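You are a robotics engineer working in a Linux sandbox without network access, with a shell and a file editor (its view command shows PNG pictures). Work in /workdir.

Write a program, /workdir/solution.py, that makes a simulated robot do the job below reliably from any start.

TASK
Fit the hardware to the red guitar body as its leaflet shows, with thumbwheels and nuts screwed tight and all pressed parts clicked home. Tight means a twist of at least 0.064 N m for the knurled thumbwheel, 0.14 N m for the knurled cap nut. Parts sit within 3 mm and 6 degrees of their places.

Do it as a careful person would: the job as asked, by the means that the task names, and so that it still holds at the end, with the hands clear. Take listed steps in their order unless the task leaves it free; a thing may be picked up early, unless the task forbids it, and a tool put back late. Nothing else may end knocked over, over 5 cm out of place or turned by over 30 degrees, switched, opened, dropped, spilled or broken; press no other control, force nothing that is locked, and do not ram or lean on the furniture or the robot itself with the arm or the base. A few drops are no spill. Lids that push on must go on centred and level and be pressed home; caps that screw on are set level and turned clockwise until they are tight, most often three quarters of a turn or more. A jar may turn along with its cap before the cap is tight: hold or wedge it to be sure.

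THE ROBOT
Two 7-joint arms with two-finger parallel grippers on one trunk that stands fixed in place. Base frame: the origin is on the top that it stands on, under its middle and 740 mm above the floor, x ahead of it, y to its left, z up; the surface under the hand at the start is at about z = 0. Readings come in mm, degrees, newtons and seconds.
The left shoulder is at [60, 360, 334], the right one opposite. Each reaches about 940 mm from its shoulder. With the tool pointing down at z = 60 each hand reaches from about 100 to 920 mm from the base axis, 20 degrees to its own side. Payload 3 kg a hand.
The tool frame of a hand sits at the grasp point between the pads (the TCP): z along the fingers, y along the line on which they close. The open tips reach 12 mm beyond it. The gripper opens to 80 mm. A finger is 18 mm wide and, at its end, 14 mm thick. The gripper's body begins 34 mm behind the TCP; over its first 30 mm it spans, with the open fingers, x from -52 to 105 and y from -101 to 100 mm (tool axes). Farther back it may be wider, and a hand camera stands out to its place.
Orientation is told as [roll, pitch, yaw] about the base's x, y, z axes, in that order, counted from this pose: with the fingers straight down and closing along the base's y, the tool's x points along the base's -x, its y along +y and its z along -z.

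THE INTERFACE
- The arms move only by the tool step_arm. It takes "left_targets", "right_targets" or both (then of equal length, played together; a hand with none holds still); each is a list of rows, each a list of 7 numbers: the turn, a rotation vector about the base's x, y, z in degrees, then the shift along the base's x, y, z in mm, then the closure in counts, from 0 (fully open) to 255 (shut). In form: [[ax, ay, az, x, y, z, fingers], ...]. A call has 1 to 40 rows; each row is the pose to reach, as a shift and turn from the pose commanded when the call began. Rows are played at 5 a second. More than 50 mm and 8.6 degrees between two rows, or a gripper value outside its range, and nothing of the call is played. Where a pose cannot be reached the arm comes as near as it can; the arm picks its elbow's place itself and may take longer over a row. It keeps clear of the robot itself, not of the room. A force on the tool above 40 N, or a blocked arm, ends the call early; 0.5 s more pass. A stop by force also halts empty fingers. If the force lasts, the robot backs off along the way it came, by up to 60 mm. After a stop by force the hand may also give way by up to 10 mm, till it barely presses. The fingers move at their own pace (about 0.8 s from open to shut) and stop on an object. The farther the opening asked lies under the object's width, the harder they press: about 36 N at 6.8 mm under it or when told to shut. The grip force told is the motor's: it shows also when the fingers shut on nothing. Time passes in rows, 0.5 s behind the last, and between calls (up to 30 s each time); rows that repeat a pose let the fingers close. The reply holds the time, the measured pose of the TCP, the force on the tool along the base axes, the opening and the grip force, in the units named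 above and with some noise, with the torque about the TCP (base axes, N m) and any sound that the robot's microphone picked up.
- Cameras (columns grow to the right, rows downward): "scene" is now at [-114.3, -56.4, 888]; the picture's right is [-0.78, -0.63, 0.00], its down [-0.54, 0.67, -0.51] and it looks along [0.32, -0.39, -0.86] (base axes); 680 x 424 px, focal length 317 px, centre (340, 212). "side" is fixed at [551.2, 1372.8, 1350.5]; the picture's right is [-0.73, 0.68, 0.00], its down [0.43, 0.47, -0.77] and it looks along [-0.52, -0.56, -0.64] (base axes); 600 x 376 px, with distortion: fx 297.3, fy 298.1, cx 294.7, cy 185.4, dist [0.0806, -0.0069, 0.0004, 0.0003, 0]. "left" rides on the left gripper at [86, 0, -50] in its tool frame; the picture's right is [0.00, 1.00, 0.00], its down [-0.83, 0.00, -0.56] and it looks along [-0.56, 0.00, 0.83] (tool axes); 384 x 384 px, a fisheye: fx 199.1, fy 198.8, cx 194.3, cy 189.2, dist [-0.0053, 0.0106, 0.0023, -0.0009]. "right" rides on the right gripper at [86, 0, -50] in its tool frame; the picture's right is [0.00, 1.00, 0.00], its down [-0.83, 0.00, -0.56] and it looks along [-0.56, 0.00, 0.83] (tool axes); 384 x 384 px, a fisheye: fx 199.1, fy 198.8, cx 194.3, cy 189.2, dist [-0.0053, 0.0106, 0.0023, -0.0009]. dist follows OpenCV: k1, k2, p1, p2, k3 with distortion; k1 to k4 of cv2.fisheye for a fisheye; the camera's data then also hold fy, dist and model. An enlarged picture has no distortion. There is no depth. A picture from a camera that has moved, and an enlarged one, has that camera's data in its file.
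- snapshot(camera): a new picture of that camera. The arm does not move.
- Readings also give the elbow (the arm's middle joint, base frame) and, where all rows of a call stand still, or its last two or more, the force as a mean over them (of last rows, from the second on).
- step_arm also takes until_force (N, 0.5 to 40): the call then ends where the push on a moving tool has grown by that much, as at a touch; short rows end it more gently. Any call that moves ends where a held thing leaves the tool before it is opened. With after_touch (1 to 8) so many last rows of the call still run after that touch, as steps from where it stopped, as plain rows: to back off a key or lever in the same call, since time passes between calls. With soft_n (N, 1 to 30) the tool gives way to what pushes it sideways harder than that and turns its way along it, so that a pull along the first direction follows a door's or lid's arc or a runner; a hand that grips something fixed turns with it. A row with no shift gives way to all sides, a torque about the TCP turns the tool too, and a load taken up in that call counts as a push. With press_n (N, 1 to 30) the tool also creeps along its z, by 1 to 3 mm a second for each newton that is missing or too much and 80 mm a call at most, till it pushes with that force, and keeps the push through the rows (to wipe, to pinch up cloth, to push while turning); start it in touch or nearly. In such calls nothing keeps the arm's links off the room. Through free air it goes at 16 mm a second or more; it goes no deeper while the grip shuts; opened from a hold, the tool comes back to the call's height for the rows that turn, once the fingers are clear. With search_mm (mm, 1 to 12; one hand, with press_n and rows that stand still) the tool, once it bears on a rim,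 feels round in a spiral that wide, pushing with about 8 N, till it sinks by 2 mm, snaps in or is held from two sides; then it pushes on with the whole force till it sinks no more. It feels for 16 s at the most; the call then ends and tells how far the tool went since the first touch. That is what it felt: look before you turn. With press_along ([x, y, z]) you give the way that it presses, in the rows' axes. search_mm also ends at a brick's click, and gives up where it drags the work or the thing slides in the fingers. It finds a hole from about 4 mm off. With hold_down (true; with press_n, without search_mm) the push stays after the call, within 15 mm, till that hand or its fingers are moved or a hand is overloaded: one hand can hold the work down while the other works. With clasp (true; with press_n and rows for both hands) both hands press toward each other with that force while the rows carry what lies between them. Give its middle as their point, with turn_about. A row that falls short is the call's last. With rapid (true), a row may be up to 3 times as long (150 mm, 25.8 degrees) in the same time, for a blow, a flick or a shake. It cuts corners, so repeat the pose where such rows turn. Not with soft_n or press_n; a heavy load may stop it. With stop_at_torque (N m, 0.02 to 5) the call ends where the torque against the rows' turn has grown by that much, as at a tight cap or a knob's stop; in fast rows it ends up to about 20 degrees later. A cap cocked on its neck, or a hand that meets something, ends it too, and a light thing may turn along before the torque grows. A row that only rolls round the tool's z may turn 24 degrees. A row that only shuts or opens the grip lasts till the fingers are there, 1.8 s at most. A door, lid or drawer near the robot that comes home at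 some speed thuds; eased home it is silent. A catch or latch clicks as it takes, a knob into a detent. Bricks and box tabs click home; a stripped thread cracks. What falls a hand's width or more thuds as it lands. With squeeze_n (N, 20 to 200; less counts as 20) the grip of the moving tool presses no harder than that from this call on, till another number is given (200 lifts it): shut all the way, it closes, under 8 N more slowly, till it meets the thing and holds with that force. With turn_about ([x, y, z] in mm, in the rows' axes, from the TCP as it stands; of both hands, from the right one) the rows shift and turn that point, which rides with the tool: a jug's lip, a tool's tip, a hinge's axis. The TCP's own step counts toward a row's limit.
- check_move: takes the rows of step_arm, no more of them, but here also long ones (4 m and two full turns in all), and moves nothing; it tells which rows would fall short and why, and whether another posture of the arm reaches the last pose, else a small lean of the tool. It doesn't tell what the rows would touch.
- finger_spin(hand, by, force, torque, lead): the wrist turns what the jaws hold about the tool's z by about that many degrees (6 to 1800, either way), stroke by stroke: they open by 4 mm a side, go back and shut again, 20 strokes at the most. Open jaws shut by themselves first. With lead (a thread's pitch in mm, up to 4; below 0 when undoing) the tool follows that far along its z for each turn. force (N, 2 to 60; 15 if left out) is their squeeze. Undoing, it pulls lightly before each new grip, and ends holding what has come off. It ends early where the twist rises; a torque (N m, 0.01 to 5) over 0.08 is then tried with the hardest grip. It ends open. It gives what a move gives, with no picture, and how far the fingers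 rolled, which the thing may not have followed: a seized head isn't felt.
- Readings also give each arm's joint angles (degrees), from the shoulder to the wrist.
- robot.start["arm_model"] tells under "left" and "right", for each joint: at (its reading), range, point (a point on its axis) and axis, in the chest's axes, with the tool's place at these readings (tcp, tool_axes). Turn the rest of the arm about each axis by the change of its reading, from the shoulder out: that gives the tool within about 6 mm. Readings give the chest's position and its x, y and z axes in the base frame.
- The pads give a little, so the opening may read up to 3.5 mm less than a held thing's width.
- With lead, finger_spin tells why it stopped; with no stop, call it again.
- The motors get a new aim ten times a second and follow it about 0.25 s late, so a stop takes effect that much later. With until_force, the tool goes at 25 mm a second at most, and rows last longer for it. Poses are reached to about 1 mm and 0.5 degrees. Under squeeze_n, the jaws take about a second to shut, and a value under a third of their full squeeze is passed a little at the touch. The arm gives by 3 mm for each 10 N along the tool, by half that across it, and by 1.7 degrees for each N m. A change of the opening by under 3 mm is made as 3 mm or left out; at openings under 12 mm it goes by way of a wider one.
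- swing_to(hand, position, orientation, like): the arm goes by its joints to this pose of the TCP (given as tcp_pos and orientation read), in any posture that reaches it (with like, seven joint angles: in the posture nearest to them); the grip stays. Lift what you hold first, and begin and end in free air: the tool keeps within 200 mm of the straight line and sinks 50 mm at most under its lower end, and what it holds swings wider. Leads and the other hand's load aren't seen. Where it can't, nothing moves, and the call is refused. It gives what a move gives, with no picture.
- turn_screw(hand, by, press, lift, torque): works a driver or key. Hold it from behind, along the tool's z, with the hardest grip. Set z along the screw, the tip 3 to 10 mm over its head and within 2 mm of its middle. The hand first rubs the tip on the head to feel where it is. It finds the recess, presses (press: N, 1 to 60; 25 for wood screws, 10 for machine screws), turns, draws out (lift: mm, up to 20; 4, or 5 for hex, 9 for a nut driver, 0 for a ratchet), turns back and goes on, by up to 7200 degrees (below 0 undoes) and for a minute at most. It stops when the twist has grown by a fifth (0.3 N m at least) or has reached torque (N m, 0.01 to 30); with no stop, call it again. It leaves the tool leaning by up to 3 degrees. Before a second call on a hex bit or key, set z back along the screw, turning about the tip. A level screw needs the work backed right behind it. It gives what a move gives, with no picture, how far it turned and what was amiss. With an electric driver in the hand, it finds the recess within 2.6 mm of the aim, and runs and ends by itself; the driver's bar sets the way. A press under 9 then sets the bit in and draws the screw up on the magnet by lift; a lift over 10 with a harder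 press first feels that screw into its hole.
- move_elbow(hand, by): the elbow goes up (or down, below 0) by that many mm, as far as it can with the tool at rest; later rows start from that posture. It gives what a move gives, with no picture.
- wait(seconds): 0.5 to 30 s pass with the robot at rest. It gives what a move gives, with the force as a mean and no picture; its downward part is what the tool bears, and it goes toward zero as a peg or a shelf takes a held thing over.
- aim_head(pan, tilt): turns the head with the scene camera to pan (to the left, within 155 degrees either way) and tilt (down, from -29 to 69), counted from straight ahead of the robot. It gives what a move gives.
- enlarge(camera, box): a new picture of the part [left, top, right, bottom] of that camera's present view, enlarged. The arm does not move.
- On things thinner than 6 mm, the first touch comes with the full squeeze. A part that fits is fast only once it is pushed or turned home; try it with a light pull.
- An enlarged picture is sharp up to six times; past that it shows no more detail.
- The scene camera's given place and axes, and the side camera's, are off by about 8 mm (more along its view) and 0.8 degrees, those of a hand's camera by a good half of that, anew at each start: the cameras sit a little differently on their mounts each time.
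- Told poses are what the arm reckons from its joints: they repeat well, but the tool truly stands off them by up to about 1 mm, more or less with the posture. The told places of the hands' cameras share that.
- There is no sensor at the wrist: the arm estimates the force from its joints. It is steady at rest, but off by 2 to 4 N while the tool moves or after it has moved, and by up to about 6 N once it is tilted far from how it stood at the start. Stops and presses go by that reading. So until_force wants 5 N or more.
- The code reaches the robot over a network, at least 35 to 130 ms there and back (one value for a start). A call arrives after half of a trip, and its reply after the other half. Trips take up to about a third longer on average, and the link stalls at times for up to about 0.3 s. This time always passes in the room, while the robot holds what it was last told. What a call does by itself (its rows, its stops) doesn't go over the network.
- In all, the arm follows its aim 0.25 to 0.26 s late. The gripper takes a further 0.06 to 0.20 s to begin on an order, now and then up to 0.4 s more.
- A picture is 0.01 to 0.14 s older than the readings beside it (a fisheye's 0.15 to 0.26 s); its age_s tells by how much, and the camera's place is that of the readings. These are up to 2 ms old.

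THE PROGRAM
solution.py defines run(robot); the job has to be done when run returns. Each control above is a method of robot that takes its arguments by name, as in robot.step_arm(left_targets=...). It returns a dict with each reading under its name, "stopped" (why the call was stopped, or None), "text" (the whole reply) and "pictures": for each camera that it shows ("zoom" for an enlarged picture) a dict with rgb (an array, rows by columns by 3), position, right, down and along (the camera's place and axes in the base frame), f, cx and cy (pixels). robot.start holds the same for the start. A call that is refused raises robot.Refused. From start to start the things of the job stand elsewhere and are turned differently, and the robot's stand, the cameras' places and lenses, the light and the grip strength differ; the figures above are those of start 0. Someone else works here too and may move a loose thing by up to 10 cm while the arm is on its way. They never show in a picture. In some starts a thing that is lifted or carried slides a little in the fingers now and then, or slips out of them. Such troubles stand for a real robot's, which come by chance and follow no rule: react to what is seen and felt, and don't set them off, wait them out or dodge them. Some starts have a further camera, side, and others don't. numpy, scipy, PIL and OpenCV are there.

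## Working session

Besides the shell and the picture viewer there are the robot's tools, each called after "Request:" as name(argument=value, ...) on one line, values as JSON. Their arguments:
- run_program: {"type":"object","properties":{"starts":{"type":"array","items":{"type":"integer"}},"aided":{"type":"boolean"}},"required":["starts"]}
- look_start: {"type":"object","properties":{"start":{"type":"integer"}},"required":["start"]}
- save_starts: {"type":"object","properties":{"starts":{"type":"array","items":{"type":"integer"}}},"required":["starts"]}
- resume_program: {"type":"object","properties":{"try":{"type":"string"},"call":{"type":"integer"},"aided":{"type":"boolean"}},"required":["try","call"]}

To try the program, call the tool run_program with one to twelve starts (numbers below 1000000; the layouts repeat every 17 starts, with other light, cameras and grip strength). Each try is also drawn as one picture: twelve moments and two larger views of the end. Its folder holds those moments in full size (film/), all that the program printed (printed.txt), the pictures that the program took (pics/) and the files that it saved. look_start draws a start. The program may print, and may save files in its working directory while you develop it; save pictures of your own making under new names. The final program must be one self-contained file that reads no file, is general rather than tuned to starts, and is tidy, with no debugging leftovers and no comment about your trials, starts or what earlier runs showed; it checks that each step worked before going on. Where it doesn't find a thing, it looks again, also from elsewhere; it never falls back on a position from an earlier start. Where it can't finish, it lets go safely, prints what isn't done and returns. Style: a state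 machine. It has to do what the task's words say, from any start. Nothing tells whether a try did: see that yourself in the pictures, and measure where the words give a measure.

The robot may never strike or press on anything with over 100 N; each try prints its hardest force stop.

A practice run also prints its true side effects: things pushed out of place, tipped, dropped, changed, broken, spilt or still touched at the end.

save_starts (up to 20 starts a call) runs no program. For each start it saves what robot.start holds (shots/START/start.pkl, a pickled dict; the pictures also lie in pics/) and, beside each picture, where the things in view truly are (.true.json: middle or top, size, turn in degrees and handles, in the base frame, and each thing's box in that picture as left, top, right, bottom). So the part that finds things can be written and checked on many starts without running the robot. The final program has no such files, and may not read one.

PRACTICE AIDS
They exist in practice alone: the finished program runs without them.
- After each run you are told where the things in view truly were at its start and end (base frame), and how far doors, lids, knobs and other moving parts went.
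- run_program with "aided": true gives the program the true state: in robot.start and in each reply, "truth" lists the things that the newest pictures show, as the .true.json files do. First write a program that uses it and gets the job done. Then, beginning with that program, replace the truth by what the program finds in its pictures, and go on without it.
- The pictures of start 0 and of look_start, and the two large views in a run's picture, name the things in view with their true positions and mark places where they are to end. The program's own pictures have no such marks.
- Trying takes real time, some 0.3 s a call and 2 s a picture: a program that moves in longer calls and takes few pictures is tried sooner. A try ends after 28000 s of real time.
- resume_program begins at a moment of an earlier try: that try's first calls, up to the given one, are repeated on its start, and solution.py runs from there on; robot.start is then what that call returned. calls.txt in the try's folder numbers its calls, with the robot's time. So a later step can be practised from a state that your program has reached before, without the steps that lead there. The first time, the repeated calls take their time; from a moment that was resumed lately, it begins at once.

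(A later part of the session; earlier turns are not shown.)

```bash
cd /workdir && ls && wc -l src/*.py
```

```text
dev
pics
runs
shots
solution.py
src
src_v1
src_v2
src_v3
src_v4
start0
    78 src/00_head.py
    98 src/10_kin.py
   169 src/20_shape.py
   265 src/25_parts.py
   121 src/30_room.py
   238 src/40_view.py
   187 src/45_search.py
   316 src/50_arm.py
   395 src/60_grasp.py
   676 src/70_job.py
  2543 total
```

```bash
cd /workdir && cat src/70_job.py
```

```text
# ---------------------------------------------------------------------------------- the job

State = Enum("State", "START FIND_GUITAR SURVEY SIGHT SEEK INSPECT CHOOSE PLAN LOCATE NUDGE PICK RAKE SET_DOWN CARRY INSERT "
                      "SNAP RELEASE SCREW PRESS CHECK RECOVER FINISH DONE")


class Job:
    """The state machine. Each state is the method of its name and returns the next state.

    The right arm fits each part from a square grasp. A part that lies too awkwardly for that is a chore:
    either arm first moves it into the open. Where the fingers do not get round it, it is raked out with the
    end of a long part, or nudged out with the fingertips.
    """

    PATIENCE = 40        # strikes that one seat may cost
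    COMFORTABLE = 350    # the highest cost of a grasp with which a part is fitted

    def __init__(self, robot):
        self.room, self.seats = Room(), leaflet()
        self.arms = self.right, self.left = Arm(robot, "right", self.room), Arm(robot, "left", self.room)
        self.right.other, self.left.other = self.left, self.right
        self.arm = self.right
        self.random = np.random.default_rng(0)
        self.chores = []             # the last one is done first
        self.strikes = self.surveys = 0
        self.part = self.grasp = None
        self.stuck = None            # the part that is to be raked out with this one
        self.held = None             # the part's pose in the tool frame, while it is in the hand
        self.righted = False         # whether it lay tipped when it was taken
        self.misfit = False          # whether something has gone wrong since
        self.first_sight = None      # that pose as the hand's camera saw it after the grip, and how sure that was
        self.place = None            # the seat's pose as the part is turned to go in, in the guitar's frame
        self.guitar = None           # the guitar's pose as it was last seen from close above the seat
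        self.inserted = False        # whether the part has been let go in its seat
        self.fast = False            # whether it has been felt to be home or tight
        self.reworks = 0             # how often it has been pressed or screwed since

    @property
    def seat(self):
        """The first seat of the leaflet that is still empty."""
        return next((seat for seat in self.seats if not seat.done), None)

    @property
    def wanted(self):
        return Counter(seat.kind for seat in self.seats if not seat.done)

    def run(self):
        state = State.START
        while state is not State.DONE:
            try:
                following = getattr(self, state.name.lower())()
            except Setback as setback:
                print(f"{state.name}{f' ({self.part.kind.name})' if self.part else ''}: {setback}")
                self.strikes += 1
                following = State.DONE if state is State.FINISH else State.RECOVER
            state = State.FINISH if self.strikes > self.PATIENCE and following is not State.DONE else following

    # -- finding things

    def start(self):
        """Takes the left hand up and out of the way."""
        T = self.left.tool
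        T[0, 3], T[2, 3] = min(T[0, 3], 400), 420
        self.left.move(T)
        self.left.park()
        self.right.rest = np.array(Arm.PARKED["right"], float)
        return State.FIND_GUITAR

    def find_guitar(self):
        for x, y, z in ((400, -300, 380), (380, -80, 420), (340, -420, 450), (400, 150, 420)):
            if self.arm.go(pose(x, y, z, pitch=24) @ FINGERS_DOWN):
                view = self.arm.look((x - 20, y, GUITAR_TOP), 450)
                rough = spot_guitar(view)
                if rough is not None:
                    self.room.guitar, _, _ = fit_guitar([view], GUITAR_CAVITIES, rough, self.arm.error)
                    self.calibrate(self.arm, [view])
                    return State.SURVEY
        raise Setback("the guitar is not in sight")

    def survey(self):
        """Looks over the whole bench for the parts that are still to be fitted, each time from other places."""
        room, self.part = self.room, None
        self.take_up(self.right)
        self.arm.set_gap(80)
        shift = ((0, 0, 0), (-60, 80, 0), (45, 130, 0))[self.surveys % 3]
        views = [self.arm.look(point, 140) for point in self.viewpoints() + shift if self.arm.face(point, 380)]
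        centre, half = carry(room.guitar, np.array([-35.0, 110, 0])), (400, 565)
        sightings = find_parts(views, room, centre, half, self.wanted)
        fitted = [part for part in room.parts if part.fitted]
        known = [replace(part, score=0) for part in room.loose]
        room.parts = fitted + sift(sightings + known, self.wanted, fitted)
        missing = self.wanted - Counter(part.kind.upright for part in room.loose)
        for kind in missing if self.surveys else ():
            self.part = self.part or self.find_lost(kind, views, centre, half, {0, kind.rest, GUITAR_TOP}, 0.1)
        room.clutter = find_clutter(views, room, centre, half)
        self.chores = [part for kind in reversed(self.wanted) for part in room.loose
                       if part.kind.upright is kind and self.will_be_awkward(part)]
        self.surveys += 1
        if self.part:
            room.parts.append(self.part)
        else:
            room.decoys = []
        return State.INSPECT if self.part else State.CHOOSE

    def sight(self):
        """Looks at the part from close above."""
        place = self.part.pose[:3, 3]
        self.arm.set_gap(80)
        if self.arm.face(place, 240):
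            view = self.arm.look(place, self.part.kind.radius + 50)
            if self.find_again(self.part, [view], 45, [place[2]]):
                self.part.sighted = True
                return State.CHOOSE
        return State.SEEK

    def seek(self):
        """Looks from several sides round the place where the part was. It may have fallen over, or onto something."""
        part, former, views = self.part, self.part.pose[:3, 3], []
        self.take_up(self.right)
        self.arm.set_gap(80)
        points = [former, *sorted(self.viewpoints(), key=lambda point: abs(np.linalg.norm((point - former)[:2]) - 120))[:4]]
        for number, point in enumerate(points):
            if self.arm.face(point, 380):
                views.append(self.arm.look((point + former) / 2, 170))
            if number in (1, 2, 4) and views:
                floors = (0, 7, 14, 22, 30, 38, GUITAR_TOP, 57, 64) if number > 1 else {0, part.kind.upright.rest, GUITAR_TOP}
                found = self.find_lost(part.kind.upright, views, former[:2], 190, floors, 0.06 * number - 0.12)
                if found:
                    part.kind, part.pose = found.kind, found.pose
                    return State.INSPECT
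        self.room.parts.remove(part)
        self.strikes += 3
        return State.SURVEY

    def inspect(self):
        """Looks at the part from close above and from three sides, to tell for sure that it is there and how it lies."""
        part, views = self.part, []
        self.take_up(self.right)
        self.arm.set_gap(80)
        middle = carry(part.pose, part.kind.height / 2 * UP)
        for toward in (UP, *((part.pose @ pose(yaw=yaw, pitch=35))[:3, 2] for yaw in (90, 0, -90))):
            if self.arm.face(middle, 230, toward=unit(toward * (1, 1, 0) + abs(toward[2]) * UP)):
                views.append(self.arm.look(middle, part.kind.upright.radius + 45))
        found = study(views, self.room, part, self.random) if views else part
        if merit(found, [other for other in self.room.parts if other is not part]) < -0.08 - 0.005 * self.strikes:
            self.room.decoys.append(replace(part))
            self.strikes += 1
            return State.SEEK
        part.kind, part.pose, part.sighted = found.kind, found.pose, True
        if self.lies_in_seat():
            self.chores = [chore for chore in self.chores if chore is not part]
            self.guitar, self.inserted, self.fast, self.reworks = self.room.guitar, True, False, 0
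            return State.SCREW if self.seat.torque else State.PRESS
        if part.kind is not part.kind.upright:
            print(f"The {part.kind.name} lies tipped by {lean(part.kind.lie):.0f} degrees.")
        if part not in self.chores and (part.kind is not part.kind.upright or part.pose[2, 3] > part.kind.rest + 1):
            self.chores.append(part)
        return State.CHOOSE

    # -- choosing what to do

    def choose(self):
        """Takes on the next chore, or else the part for the next seat that is easiest to get."""
        self.chores = [part for part in self.chores if part.tries <= 10]
        self.part, self.stuck = self.chores[-1] if self.chores else None, None
        if self.part:
            return State.PLAN if self.part.sighted else State.SIGHT
        if not self.seat:
            return State.FINISH
        options = [(Approach(self.arms, self.room, part, self.random).to_fit(), part)
                   for part in self.room.loose if part.kind.upright is self.seat.kind]
        if not options:
            print(f"The {self.seat.kind.name} has not been found.")
            self.strikes += 7
            return State.SURVEY
        self.grasp, self.part = min(options, key=lambda option: (option[0].cost, option[1].tries))
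        if self.grasp.cost < self.COMFORTABLE + 20 * self.strikes:
            return State.LOCATE
        self.part.tries = min(self.part.tries, 5)
        self.chores.append(self.part)
        self.strikes += 3
        return State.CHOOSE

    def plan(self):
        """Finds a way to move an awkward part. If there is none, its nearest neighbour has to go first."""
        part = self.part
        part.tries += 1
        approach = Approach(self.arms, self.room, part, self.random)
        self.grasp = approach.to_topple()
        if self.grasp.cost < 400:
            return State.LOCATE
        self.grasp = min(self.grasp, approach.to_move(), key=lambda grasp: grasp.cost - 300 * (grasp.arc is None))
        rakes = [other for other in self.room.loose if other.kind in RAKES and other not in self.chores and other.tries < 4]
        nudge = approach.to_nudge(self.grasp)
        if self.grasp.cost > 450 and rakes:
            grasp, rake = min(((Approach(self.arms, self.room, rake, self.random).to_wield(), rake) for rake in rakes),
                              key=lambda option: option[0].cost + 200 * (option[1].kind is BRIDGE))
            if approach.to_rake(rake.kind, inverse((grasp if grasp.grip else end_grasps(rake.kind)[0]).tool)).cost < nudge.cost:
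                self.grasp, self.part, self.stuck = grasp, rake, part
                self.chores.append(rake)
                part.tries -= grasp.cost > self.COMFORTABLE
                return State.CHOOSE if grasp.cost > self.COMFORTABLE else State.LOCATE
        self.grasp = nudge
        if np.isfinite(self.grasp.cost):
            return State.LOCATE
        gaps = {other: other.kind.body.distance(carry(inverse(other.pose) @ part.pose, part.kind.probes)).min()
                for other in self.room.loose if not other.tries and other not in self.chores}
        if min(gaps.values(), default=np.inf) < 80:
            self.chores.append(min(gaps, key=gaps.get))
        else:
            part.tries += 3
        return State.CHOOSE

    def locate(self):
        """Goes above the part and finds exactly where it lies."""
        arm, part = self.grasp.arm, self.part
        self.room.tried.append((part.pose, part.pose @ self.grasp.tool))
        self.take_up(arm)
        arm.travel(self.grasp.posture)
        arm.set_gap(self.grasp.gap)
        arm.way = way_out(self.room, part.pose @ self.grasp.tool)
        views = self.look_closer([])
        arm.glide(backed(self.room, part.pose @ self.grasp.tool, 35))
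        self.look_closer(views)
        part.sighted = False
        return State.PICK if self.grasp.push is None else State.NUDGE

    # -- moving parts

    def nudge(self):
        """Pushes or drags the part out of its corner with the fingertips, or rolls it over."""
        self.stroke(self.part, self.grasp, 3 * self.grasp.drag)
        may_tip = self.grasp.arc is not None or (self.grasp.drag and not self.part.kind.upright.symmetry)
        return State.INSPECT if may_tip else State.SIGHT

    def pick(self):
        arm, part, grasp = self.arm, self.part, self.grasp
        short = self.reach_down(part.pose @ grasp.tool)
        if short > 2 and not (self.chores and bite(grasp.grip, inverse(part.pose @ grasp.grip.frame) @ arm.tool) > 2.5):
            raise Setback("the hand did not get down to it")
        arm.set_gap(0)
        if not self.is_holding():
            raise Setback(f"the fingers shut to {arm.read('finger_gap')} mm")
        self.held, self.misfit = gripped(part, grasp.grip, arm.tool), False
        aside = Approach(self.arms, self.room, part, self.random).elbow_room(arm.tool, grasp.grip.width)
        self.righted = part.kind is not part.kind.upright
        if self.righted:
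            self.turn_up()
        self.first_sight = self.see_held(self.held)
        if aside.any():
            arm.move(pose(*aside) @ arm.tool, pace=3, until_force=12)
        arm.load = carry(self.held, part.kind.skin(8))
        arm.rise()
        return State.RAKE if self.stuck else State.SET_DOWN if self.chores else State.CARRY

    def rake(self):
        """Pushes the stuck part toward the open with the far end of the held one, till the fingers can get at it."""
        arm, part = self.arm, self.stuck
        for number in range(9):
            place = part.pose[:3, 3]
            if not (arm.face(place, 250, pitch=0) and self.follow_slide()
                    and self.find_again(part, [arm.look(place, part.kind.radius + 50)], 45, [place[2]])):
                break
            approach = Approach(self.arms, self.room, part, self.random)
            if approach.is_within_grasp():
                break
            stroke = approach.to_rake(self.part.kind, self.held)
            if stroke.cost > (900 if number else 1e4):
                break
            self.room.tried.append((part.pose, part.pose @ stroke.tool))
            arm.travel(stroke.posture)
            self.stroke(part, stroke, 1.5)
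        part.sighted = False
        return State.SET_DOWN

    def set_down(self):
        """Puts the part in a roomy place, from where it can be taken squarely."""
        arm, part, grip = self.arm, self.part, self.part.kind.upright.grips[0]
        gap = np.clip(self.grasp.grip.width + (20 if self.righted else 7), 14, 80)
        uses = [[make_grasp(grip, turn, 0, max(grip.tips, 1)) for turn in (0, 180)]]
        if part.kind in RAKES and len(self.chores) > 1:
            uses.append(end_grasps(part.kind)[2:4])
        for self.held, uses in ((self.held, uses), (self.held, uses[:1]), (inverse(self.grasp.tool), uses[:1])):
            posture, spot = choose_spot(arm, self.right.carrying(), self.room, part, self.held, gap, uses, self.random)
< truncated lines 287-409 >
...e.")
            part.pose, self.fast, self.reworks = astray, False, 3
        looks_home = sure > 0.4 and high < (0.7 * seat.catch if seat.torque else 3.5)
        if self.fast and (looks_home or self.reworks > 1):
            print(f"Step {seat.step}: the {kind.name} is fitted ({high:+.1f} mm, {sure:.2f}).")
            seat.done = part.fitted = True
            self.inserted, self.strikes = False, 0
            return State.CHOOSE
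        print(f"The {kind.name} is not home yet ({high:+.1f} mm, {sure:.2f}).")
        self.strikes += 1
        if self.reworks < 3:
            return State.SCREW if seat.torque else State.PRESS
        self.inserted = False
        self.chores.append(part)
        return State.CHOOSE

    # -- getting out of trouble

    def recover(self):
        """Gets the hand clear after a setback, and goes on from what it then holds."""
        arm, part = self.arm, self.part
        if not self.right.calibrated:
            return State.START
        if self.held is not None and self.is_holding():
            self.misfit = True
            arm.rise()
            return State.CARRY if self.strikes % 3 and not self.chores else State.SET_DOWN
        if self.held is not None:
            part.pose = pose(*arm.tool[:2, 3])
        self.let_go(max(self.grasp.gap if self.grasp else 0, arm.read("finger_gap")))
        arm.rise()
        if self.inserted:
            self.come_above(self.guitar @ self.place @ pose(z=part.kind.height), 30, 35)
            return State.CHECK
        if not self.surveys or self.strikes % 6 == 0:
            return State.SURVEY
        return State.SEEK if part else State.CHOOSE

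    def finish(self):
        """Sets down what the hand still holds, takes the hand away and tells how things stand."""
        arm = self.arm
        undone = [seat.kind.name for seat in self.seats if not seat.done]
        print("Not done: " + ", ".join(undone) if undone else "All the hardware is fitted.")
        if self.held is not None:
            arm.move(raised(arm.tool, 10 - arm.tool[2, 3]), pace=3, until_force=8)
            self.let_go(self.grasp.gap)
        arm.rise()
        arm.park()
        return State.DONE

    # -- what the states share

    def take_up(self, arm):
        """Goes on with this arm, with the other one out of its way."""
        if arm is not self.arm:
            self.arm.park()
            self.arm = arm
        if not arm.calibrated:
            self.calibrate(arm, [])

    def calibrate(self, arm, views):
        """Finds the error of a hand's camera on the guitar; the first arm also fixes the guitar's pose."""
        guitar, known = self.room.guitar, arm.other.calibrated
        for x, y, z, yaw, pitch in ((0, 0, 220, 0, 10), (0, 30, 140, -80, 0), (0, -60, 140, 80, 0), (0, 0, 200, 150, 10),
                                    (0, 0, 200, -150, 10), (0, 60, 110, 0, 0), (-20, -60, 110, 0, 0)):
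            if arm.go(guitar @ pose(x, y, z, yaw=yaw, pitch=pitch) @ FINGERS_DOWN):
                views.append(arm.look(carry(guitar, np.array([-10.0, y, 0])), 0.8 * z))
        for yaw, distance in ((0, 200), (90, 300), (180, 220), (-90, 260), (45, 180), (-45, 340), (135, 240)):
            if len(views) < 5 and arm.face(carry(guitar, np.array([-30.0, 70, 0])), distance, [yaw]):
                views.append(arm.look(carry(guitar, np.array([-20.0, 40, 0])), 150))
        filled = [seat.pose[:3, 3] for seat in self.seats if seat.done]
        cavities = [cavity for cavity in GUITAR_CAVITIES if all(cavity.distance(point) > 0 for point in filled)]
        if len(views) < 2 or not cavities:
            raise Setback(f"the {arm.side} camera does not see enough of the guitar")
        guitar, error, share = fit_guitar(views, cavities, guitar, arm.error, known)
        if share < 0.5:
            raise Setback(f"the {arm.side} camera does not make out the guitar's cavities")
        self.room.guitar, arm.error, arm.calibrated = guitar, error, True

    def viewpoints(self):
        """Points of the bench round the guitar, row by row in a zigzag."""
        columns = (290, 150, -10, -175, -330)
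        points = np.array([(x, y, -GUITAR_TOP) for row, y in enumerate((-370, -220, -60, 100, 265, 440))
                           for x in columns[::1 if row % 2 else -1] if abs(x) > 100 or abs(y) > 150])
        points = carry(self.room.guitar, points)
        from_feet = np.linalg.norm(points[:, None, :2] - self.room.arm_feet, axis=2).min(1)
        return points[(self.room.distance(points + 100 * UP) > -15) & (from_feet > 100)]

    def find_again(self, part, views, half, floors):
        """Renews a part's pose from views of the square round it; False if they do not show it."""
        sightings = find_parts(views, self.room, part.pose[:2, 3], half, {part.kind: self.wanted[part.kind]}, floors)
        for sighting in sift(sightings, {part.kind: 1}, [other for other in self.room.parts if other is not part]):
            part.pose = sighting.pose
            return True
        return False

    def find_lost(self, kind, views, centre, half, floors, leniency):
        """The best sighting of a part of a kind, in any of its forms, that is none of the known parts; or None."""
        known = [other for other in self.room.parts if other is not self.part] + self.room.decoys
        sightings = find_parts(views, self.room, centre, half, dict.fromkeys(kind.forms, 1), floors, max(leniency, 0))
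        best = max(sightings, key=lambda sighting: merit(sighting, known), default=None)
        return best if best and merit(best, known) > -leniency else None

    def lies_in_seat(self):
        """Whether the part has come to lie in the seat that is next; if so, that becomes its place."""
        seat, part = self.seat, self.part
        if part.kind.upright is seat.kind and lean(part.kind.lie) < 8 and self.strikes % 5 < 4:
            for place in seat.pose @ offsets(yaw=seat.kind.turns(360)):
                off = inverse(self.room.guitar @ place) @ part.pose
                if np.hypot(*off[:2, 3]) < 2 and off[2, 3] < seat.catch + 2 and (abs(heading(off)) < 3 or not seat.kind.symmetry):
                    self.place, part.kind, part.pose = place, seat.kind, self.room.guitar @ place
                    return True
        return False

    def turn_up(self):
        """Counts the tipped part in the hand as being in the form in which it is to be set down: as upright as it can be."""
        part, former = self.part, self.part.kind
        _, pitch = righting(former, self.grasp.grip, self.held)
        if pitch is not None:
            tool = pose(pitch=pitch) @ FINGERS_DOWN
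            part.kind, level = form_of(former.upright, tool @ self.held @ former.lie)
            change = inverse(tool @ self.held) @ level
            part.pose, self.held, self.grasp.tool = part.pose @ change, self.held @ change, inverse(change) @ self.grasp.tool

    def look_closer(self, views):
        """Refines the part's pose with one more view, unless the part is hidden; returns the views that count."""
        part, kind = self.part, self.part.kind
        view = self.arm.look(carry(part.pose, kind.body.top * UP), kind.radius + 16)
        view = view if part.pose[2, 3] > OFF_THE_BENCH else view.without(self.room.guitar_outline)
        if view.shows(carry(part.pose, kind.probes)).mean() < 0.6:
            return views
        T = part.pose if views else best_pose([view], kind.shape, part.pose @ surroundings(bool(kind.symmetry)))
        T = fit_shape(views + [view], kind.shape, T, T, (2, 2, 0.7 * len(views), 0, 0, 3 * bool(kind.symmetry)))
        if agreement(view, kind.shape, T) > max(0.4, least_score(kind) - 0.12) - 0.1 * len(views):
            part.pose = raised(T, part.pose[2, 3] - T[2, 3])
            return views + [view]
        if not part.sighted or (views and agreement(view, kind.shape, T) < 0.12):
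            raise Setback("it is not where it was")
        return views

    def will_be_awkward(self, part):
        """Whether a part stands on another one, or will have no square grasp when its turn comes."""
        earlier = list(itertools.takewhile(lambda seat: seat.kind is not part.kind, self.seats))
        then = copy.copy(self.room)
        then.parts = ([Part(seat.kind, then.guitar @ seat.pose) for seat in earlier]
                      + [other for other in then.loose if all(other.kind is not seat.kind for seat in earlier)])
        return (part.pose[2, 3] > part.kind.rest + 1 or part.kind is not part.kind.upright
                or Approach(self.arms, then, part, self.random).to_fit().cost > self.COMFORTABLE)

    def reach_down(self, tool):
        """Lowers the hand to a pose; returns by how much it falls short."""
        arm = self.arm
        arm.ease(backed(self.room, tool, 30), within=0.35)
        arm.move(tool, pace=10, until_force=10)
        arm.settle()
        return np.linalg.norm(arm.tool[:3, 3] - tool[:3, 3])

    def stroke(self, part, nudge, above):
        """Makes a nudge, beginning a little above its pose."""
        arm, way = self.arm, pose(*part.pose[:3, :3] @ nudge.push)
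        arm.way = way_out(self.room, part.pose @ nudge.tool)
        if self.reach_down(raised(part.pose @ nudge.tool, above)) > 2:
            raise Setback("the hand did not get down to it")
        start = arm.tool
        if nudge.drag:
            arm.move(raised(start, -5), pace=1.5, until_force=7)
            arm.play(arm.rows(arm.tool, 3) * 2 + arm.rows(way @ arm.tool, 3), press_n=5, press_along=[0, 0, -1])
        elif nudge.arc is not None:
            arm.play([[0, 0, 0, *shift, arm.closure] for shift in (nudge.arc @ part.pose[:3, :3].T).tolist()], until_force=12)
        else:
            arm.move(way @ start, pace=5, until_force=12)
            arm.move(pose(*-2 * unit(way[:3, 3])) @ arm.tool)
        part.pose = pose(*(arm.tool - start)[:2, 3]) @ part.pose
        arm.way = way_out(self.room, arm.tool)
        arm.rise()

    def come_above(self, spot, step, height, pitch=0):
        """Takes the fingertips to a height above a spot; returns the tool's pose with them at the spot.

        The hand is turned by the best multiple of `step`, and leans by `pitch` if that suits the arm much better.
        """
        self.arm.rise()
        tools = np.array([spot @ pose(yaw=yaw, pitch=slant) @ pose(x=-9 * np.sign(slant), z=12) @ FINGERS_DOWN
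                          for slant in {0, pitch, -pitch} for yaw in range(0, 360, step)])
        posture, best = self.best_at_seat(tools, self.arm.read("finger_gap"))
        if posture is None:
            raise Setback("the arm does not reach its seat")
        self.arm.travel(posture)
        self.arm.ease(raised(tools[best], height))
        return tools[best]

    def best_at_seat(self, tools, gap):
        """Which of a stack of tool poses has the most room and suits the arm: the posture above it, and its index."""
        costs = crowding(Relief(self.room, tools[0, :3, 3], self.part).clearance(raised(tools, 1), gap))
        options = [(cost + 4 * lean(tool @ FINGERS_DOWN), pose(2.5 * self.room.trespass(tool)) @ tool, k)
                   for k, (cost, tool) in enumerate(zip(costs, tools))]
        return cheapest(self.arm, options, rolling=self.seat.torque > 0)[1:]

    def is_holding(self):
        width = self.grasp.grip.width
        return max(1.2, width - 5.5) < self.arm.read("finger_gap") < width + 2.5

    def see_held(self, held, least=-np.inf):
        """The part's pose in the hand as the camera sees it, and how sure that is. Below `least` it looks farther."""
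        kind = self.part.kind
        view = self.arm.look(carry(self.arm.tool @ held, kind.height / 2 * UP), kind.radius + 6)
        pads = pose(*carry(view.tool, 6 * UP), yaw=heading(view.tool @ pose(yaw=90)) - 90)
        shifts = dict(x=np.arange(-3, 3.1), z=np.arange(-7, 1.1))
        for slides in (offsets(x=[0]), offsets(**shifts), offsets(**shifts, pitch=range(-45, 46, 3))):
            T = best_pose([view], kind.shape, pads @ slides @ inverse(pads) @ view.tool @ held)
            T = fit_shape([view], kind.shape, T, pads, (0.5, 0.3, 1.5, 0.5, 4, bool(kind.symmetry)), (2, 1.2, 0.7, 0.4))
            if agreement(view, kind.shape, T) > least:
                break
        return inverse(view.tool) @ T, agreement(view, kind.shape, T)

    def follow_slide(self):
        """Takes account of how the part has slid in the fingers; False if the camera cannot tell."""
        if not self.is_holding():
            raise Setback("it has slipped out of the fingers")
        former, former_sure = self.first_sight
        sight, sure = self.see_held(former, 0.7 * former_sure)
        if sure < max(0.25, 0.5 * former_sure):
            return False
        slide = sight @ inverse(former)
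        if np.linalg.norm(sight[:3, 3] - former[:3, 3]) > 0.8 or lean(slide) > 1.5:
            self.held, self.first_sight = slide @ self.held, (sight, sure)
        if lean(slide) > 8:
            raise Setback(f"it has turned by {lean(slide):.0f} degrees in the fingers")
        return True

    def see_guitar(self):
        """Finds the guitar anew round the seat, as this posture's camera sees it."""
        guitar = self.room.guitar
        view = self.arm.look((guitar @ self.place)[:3, 3], 75)
        fitted = [(part.kind.shape, inverse(guitar) @ part.pose) for part in self.room.parts
                  if part.fitted or (part is self.part and self.inserted)]
        in_hand = [] if self.held is None else [(self.part.kind.shape, inverse(guitar) @ view.tool @ self.held)]
        scene = Assembly([(Shape(GUITAR_FIXTURES.blocks[:-4], GUITAR_CAVITIES), np.eye(4)), *fitted], in_hand)
        self.guitar = fit_shape([view], scene, guitar, guitar @ self.place, (1, 1, 0.7, 0.1, 0.1, 0.2))

    def seated_tool(self):
        """The tool's pose with the part seated. Too close to the arm's foot, it leans away by a degree for each mm."""
        seated = self.guitar @ self.place
        tool, pivot = seated @ inverse(self.held), pose(*(seated @ pose(*(self.seat.press or (0, 0))[:2]))[:3, 3])
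        return pivot @ pose(pitch=self.room.trespass(tool)) @ inverse(pivot) @ tool

    def height(self):
        """How high the held part is above its seat."""
        return self.arm.tool[2, 3] - self.seated_tool()[2, 3]

    def let_go(self, gap):
        self.arm.relax()
        self.arm.set_gap(gap)
        self.held, self.arm.load = None, np.zeros((0, 3))


def gripped(part, grip, tool):
    """A part's pose in the tool frame once the fingers have centred it and turned it along their pads."""
    held = inverse(tool) @ part.pose
    _, across, _, middle = (held @ grip.frame)[:3].T
    if not part.kind.symmetry:
        return pose(y=-middle[1]) @ held
    skew = np.cross(across, (0, np.sign(across[1]), 0))
    return twist((0, 0, 0, *np.degrees(np.arcsin(np.linalg.norm(skew))) * unit(skew))) @ pose(y=-middle @ across / across[1]) @ held


def run(robot):
    Job(robot).run()
```

```bash
cd /workdir && sed -n 283,412p src/70_job.py
```

```text
        if part.kind in RAKES and len(self.chores) > 1:
            uses.append(end_grasps(part.kind)[2:4])
        for self.held, uses in ((self.held, uses), (self.held, uses[:1]), (inverse(self.grasp.tool), uses[:1])):
            posture, spot = choose_spot(arm, self.right.carrying(), self.room, part, self.held, gap, uses, self.random)
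            if spot is not None:
                break
        else:
            posture, spot = self.grasp.posture, part.pose
        arm.travel(posture)
        self.follow_slide()
        tool = spot @ inverse(self.held)
        arm.glide(raised(tool, 35))
        if not arm.move(raised(tool, 6), pace=5, until_force=8):
            arm.move(raised(tool, -1.5), pace=1.5, until_force=8)
        if arm.tool[2, 3] > tool[2, 3] + 5 and not self.misfit:
            self.room.clutter.append(carry(spot, at_height(part.kind.rim[0], 30)))
            raise Setback("something lies where it was to go")
        self.let_go(gap)
        part.pose = spot
        self.chores = [chore for chore in self.chores if chore is not part]
        arm.rise()
        return State.INSPECT if self.righted or self.misfit else State.CHOOSE

    def carry(self):
        """Brings the part above its seat, turned so that the hand has the most room there."""
        arm, seat = self.arm, self.seat
        places = seat.pose @ offsets(yaw=seat.kind.turns(15))
        tools = self.room.guitar @ raised(places, seat.catch) @ inverse(self.held)
        posture, best = self.best_at_seat(tools, self.grasp.grip.width + 4)
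        if posture is None or lean(tools[0] @ FINGERS_DOWN) > 8:
            self.chores.append(self.part)
            self.strikes += 3
            raise Setback("it cannot be fitted as it lies in the fingers")
        arm.travel(posture)
        self.place = places[best]
        self.guitar = self.room.guitar
        return State.INSERT

    # -- fitting parts

    def insert(self):
        """Lines the part up by eye and lowers it till it rests."""
        arm, seat = self.arm, self.seat
        arm.ease(raised(self.seated_tool(), seat.entry + 12), within=0.6)
        if not self.follow_slide():
            raise Setback("it has shifted in the fingers")
        self.see_guitar()
        seated = self.seated_tool()
        arm.ease(raised(seated, seat.entry + 3), pace=10)
        arm.snapped = False
        tips = FINGERTIP + (0, self.grasp.grip.width / 2, 0)
        lowest = GUITAR_TOP + 0.7 - carry(seated, np.r_[tips, tips * (1, -1, 1)])[:, 2].min()
        arm.move(raised(seated, max(-3, lowest)), pace=1.5, until_force=9)
        highest = max(seat.catch, lowest) + min(2.5, (seat.entry - seat.catch) / 2)
        if self.height() > highest and self.is_holding() and not arm.snapped:
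            arm.press(8, rows=5, search_mm=4)
        if not arm.snapped and (self.height() > highest or not self.is_holding()):
            raise Setback(f"it sticks {self.height():.1f} mm above its seat")
        return State.SNAP if seat.press and seat.kind is not RING and lowest < 0 else State.RELEASE

    def snap(self):
        """Pushes the held part home."""
        for force in (12, 20, 27):
            if not self.arm.snapped:
                self.arm.press(force)
        return State.RELEASE

    def release(self):
        seat = self.seat
        self.let_go(max(12.5, self.grasp.grip.width + (8 if seat.torque else 4)))
        self.part.pose, self.inserted, self.reworks = self.room.guitar @ self.place, True, 0
        self.fast = self.arm.snapped if seat.press else not seat.torque
        return State.CHECK if self.fast else State.SCREW if seat.torque else State.PRESS

    def screw(self):
        """Spins the wheel or nut down its thread till it is tight. One that has bound too high is first undone a turn."""
        arm, seat, grip = self.arm, self.seat, seat.kind.grips[0]
        axis = pose(*(self.guitar @ seat.pose)[:3, 3] + (grip.tips + 13.5) * UP)
        self.reworks += 1
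        if arm.tool[2, 3] > axis[2, 3] + 20:
            arm.set_gap(grip.width + 8)
            self.come_above(axis, 30, 10)
        for way in [-1] * 4 * self.fast + [1] * 36:
            wind_up = np.clip(arm.joints[6] - Arm.WOUND_UP - Arm.STROKE * (way < 0), -170, 170)
            arm.ease(axis @ pose(yaw=heading(arm.tool @ FINGERS_DOWN) + wind_up) @ FINGERS_DOWN, pace=8, within=0.7)
            stopped = arm.call("finger_spin", hand=arm.side, by=way * Arm.STROKE, force=30, lead=0.8 * way,
                               torque=seat.torque * (1 if way > 0 else 2))
            if arm.read("finger_gap") < grip.width + 6:
                arm.set_gap(grip.width + 8)
            self.fast = way > 0 and "twist" in (stopped or "")
            if self.fast:
                break
        return State.CHECK

    def press(self):
        """Feels for the part from above with the fingertips, and presses it home."""
        arm, seat = self.arm, self.seat
        x, y, yaw, gap = seat.press or (0, 0, 0, 0)
        self.reworks += 1
        arm.rise()
        arm.set_gap(gap)
        tool = self.come_above(self.guitar @ self.place @ pose(x, y, seat.kind.height, yaw=yaw), 180 if gap else 30, 9, 14)
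        touched = arm.move(raised(tool, -4), pace=1.5, until_force=9)
        for force in (14, 22, 30) if seat.press and touched else ():
            if not arm.snapped:
                arm.press(force, press_along=[0, 0, -1])
        arm.relax()
        low_enough = bool(touched) and arm.tool[2, 3] < tool[2, 3] + 2
        self.fast = arm.snapped or (low_enough and (not seat.press or self.reworks > 1))
        return State.CHECK

    def check(self):
        """Looks whether the part sits in its place. Where eye and touch disagree, it is worked on again."""
        arm, seat, part, kind = self.arm, self.seat, self.part, self.seat.kind
        arm.rise(35)
        arm.set_gap(70)
        self.see_guitar()
        seated = self.guitar @ self.place
        view = arm.look(carry(seated, kind.height / 2 * UP), kind.radius + 14)
        shape = Assembly([(kind.shape, self.place)], [])
        T = best_pose([view], shape, self.guitar @ offsets(z=np.arange(-4, 8.1, 0.5)))
        T = fit_shape([view], shape, T, seated, (0.3, 0.3, 3, 1, 1, bool(kind.symmetry)))
        high, sure = (inverse(seated) @ T @ self.place)[2, 3], agreement(view, shape, T)
        astray = best_pose([view], kind.shape, raised(seated, seat.catch / 2) @ surroundings(bool(kind.symmetry)))
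        arm.rise()
        if apart(astray, seated) > 4 and agreement(view, kind.shape, astray) > sure + 0.15:
            print(f"The {kind.name} lies beside its place.")
            part.pose, self.fast, self.reworks = astray, False, 3
        looks_home = sure > 0.4 and high < (0.7 * seat.catch if seat.torque else 3.5)
        if self.fast and (looks_home or self.reworks > 1):
```

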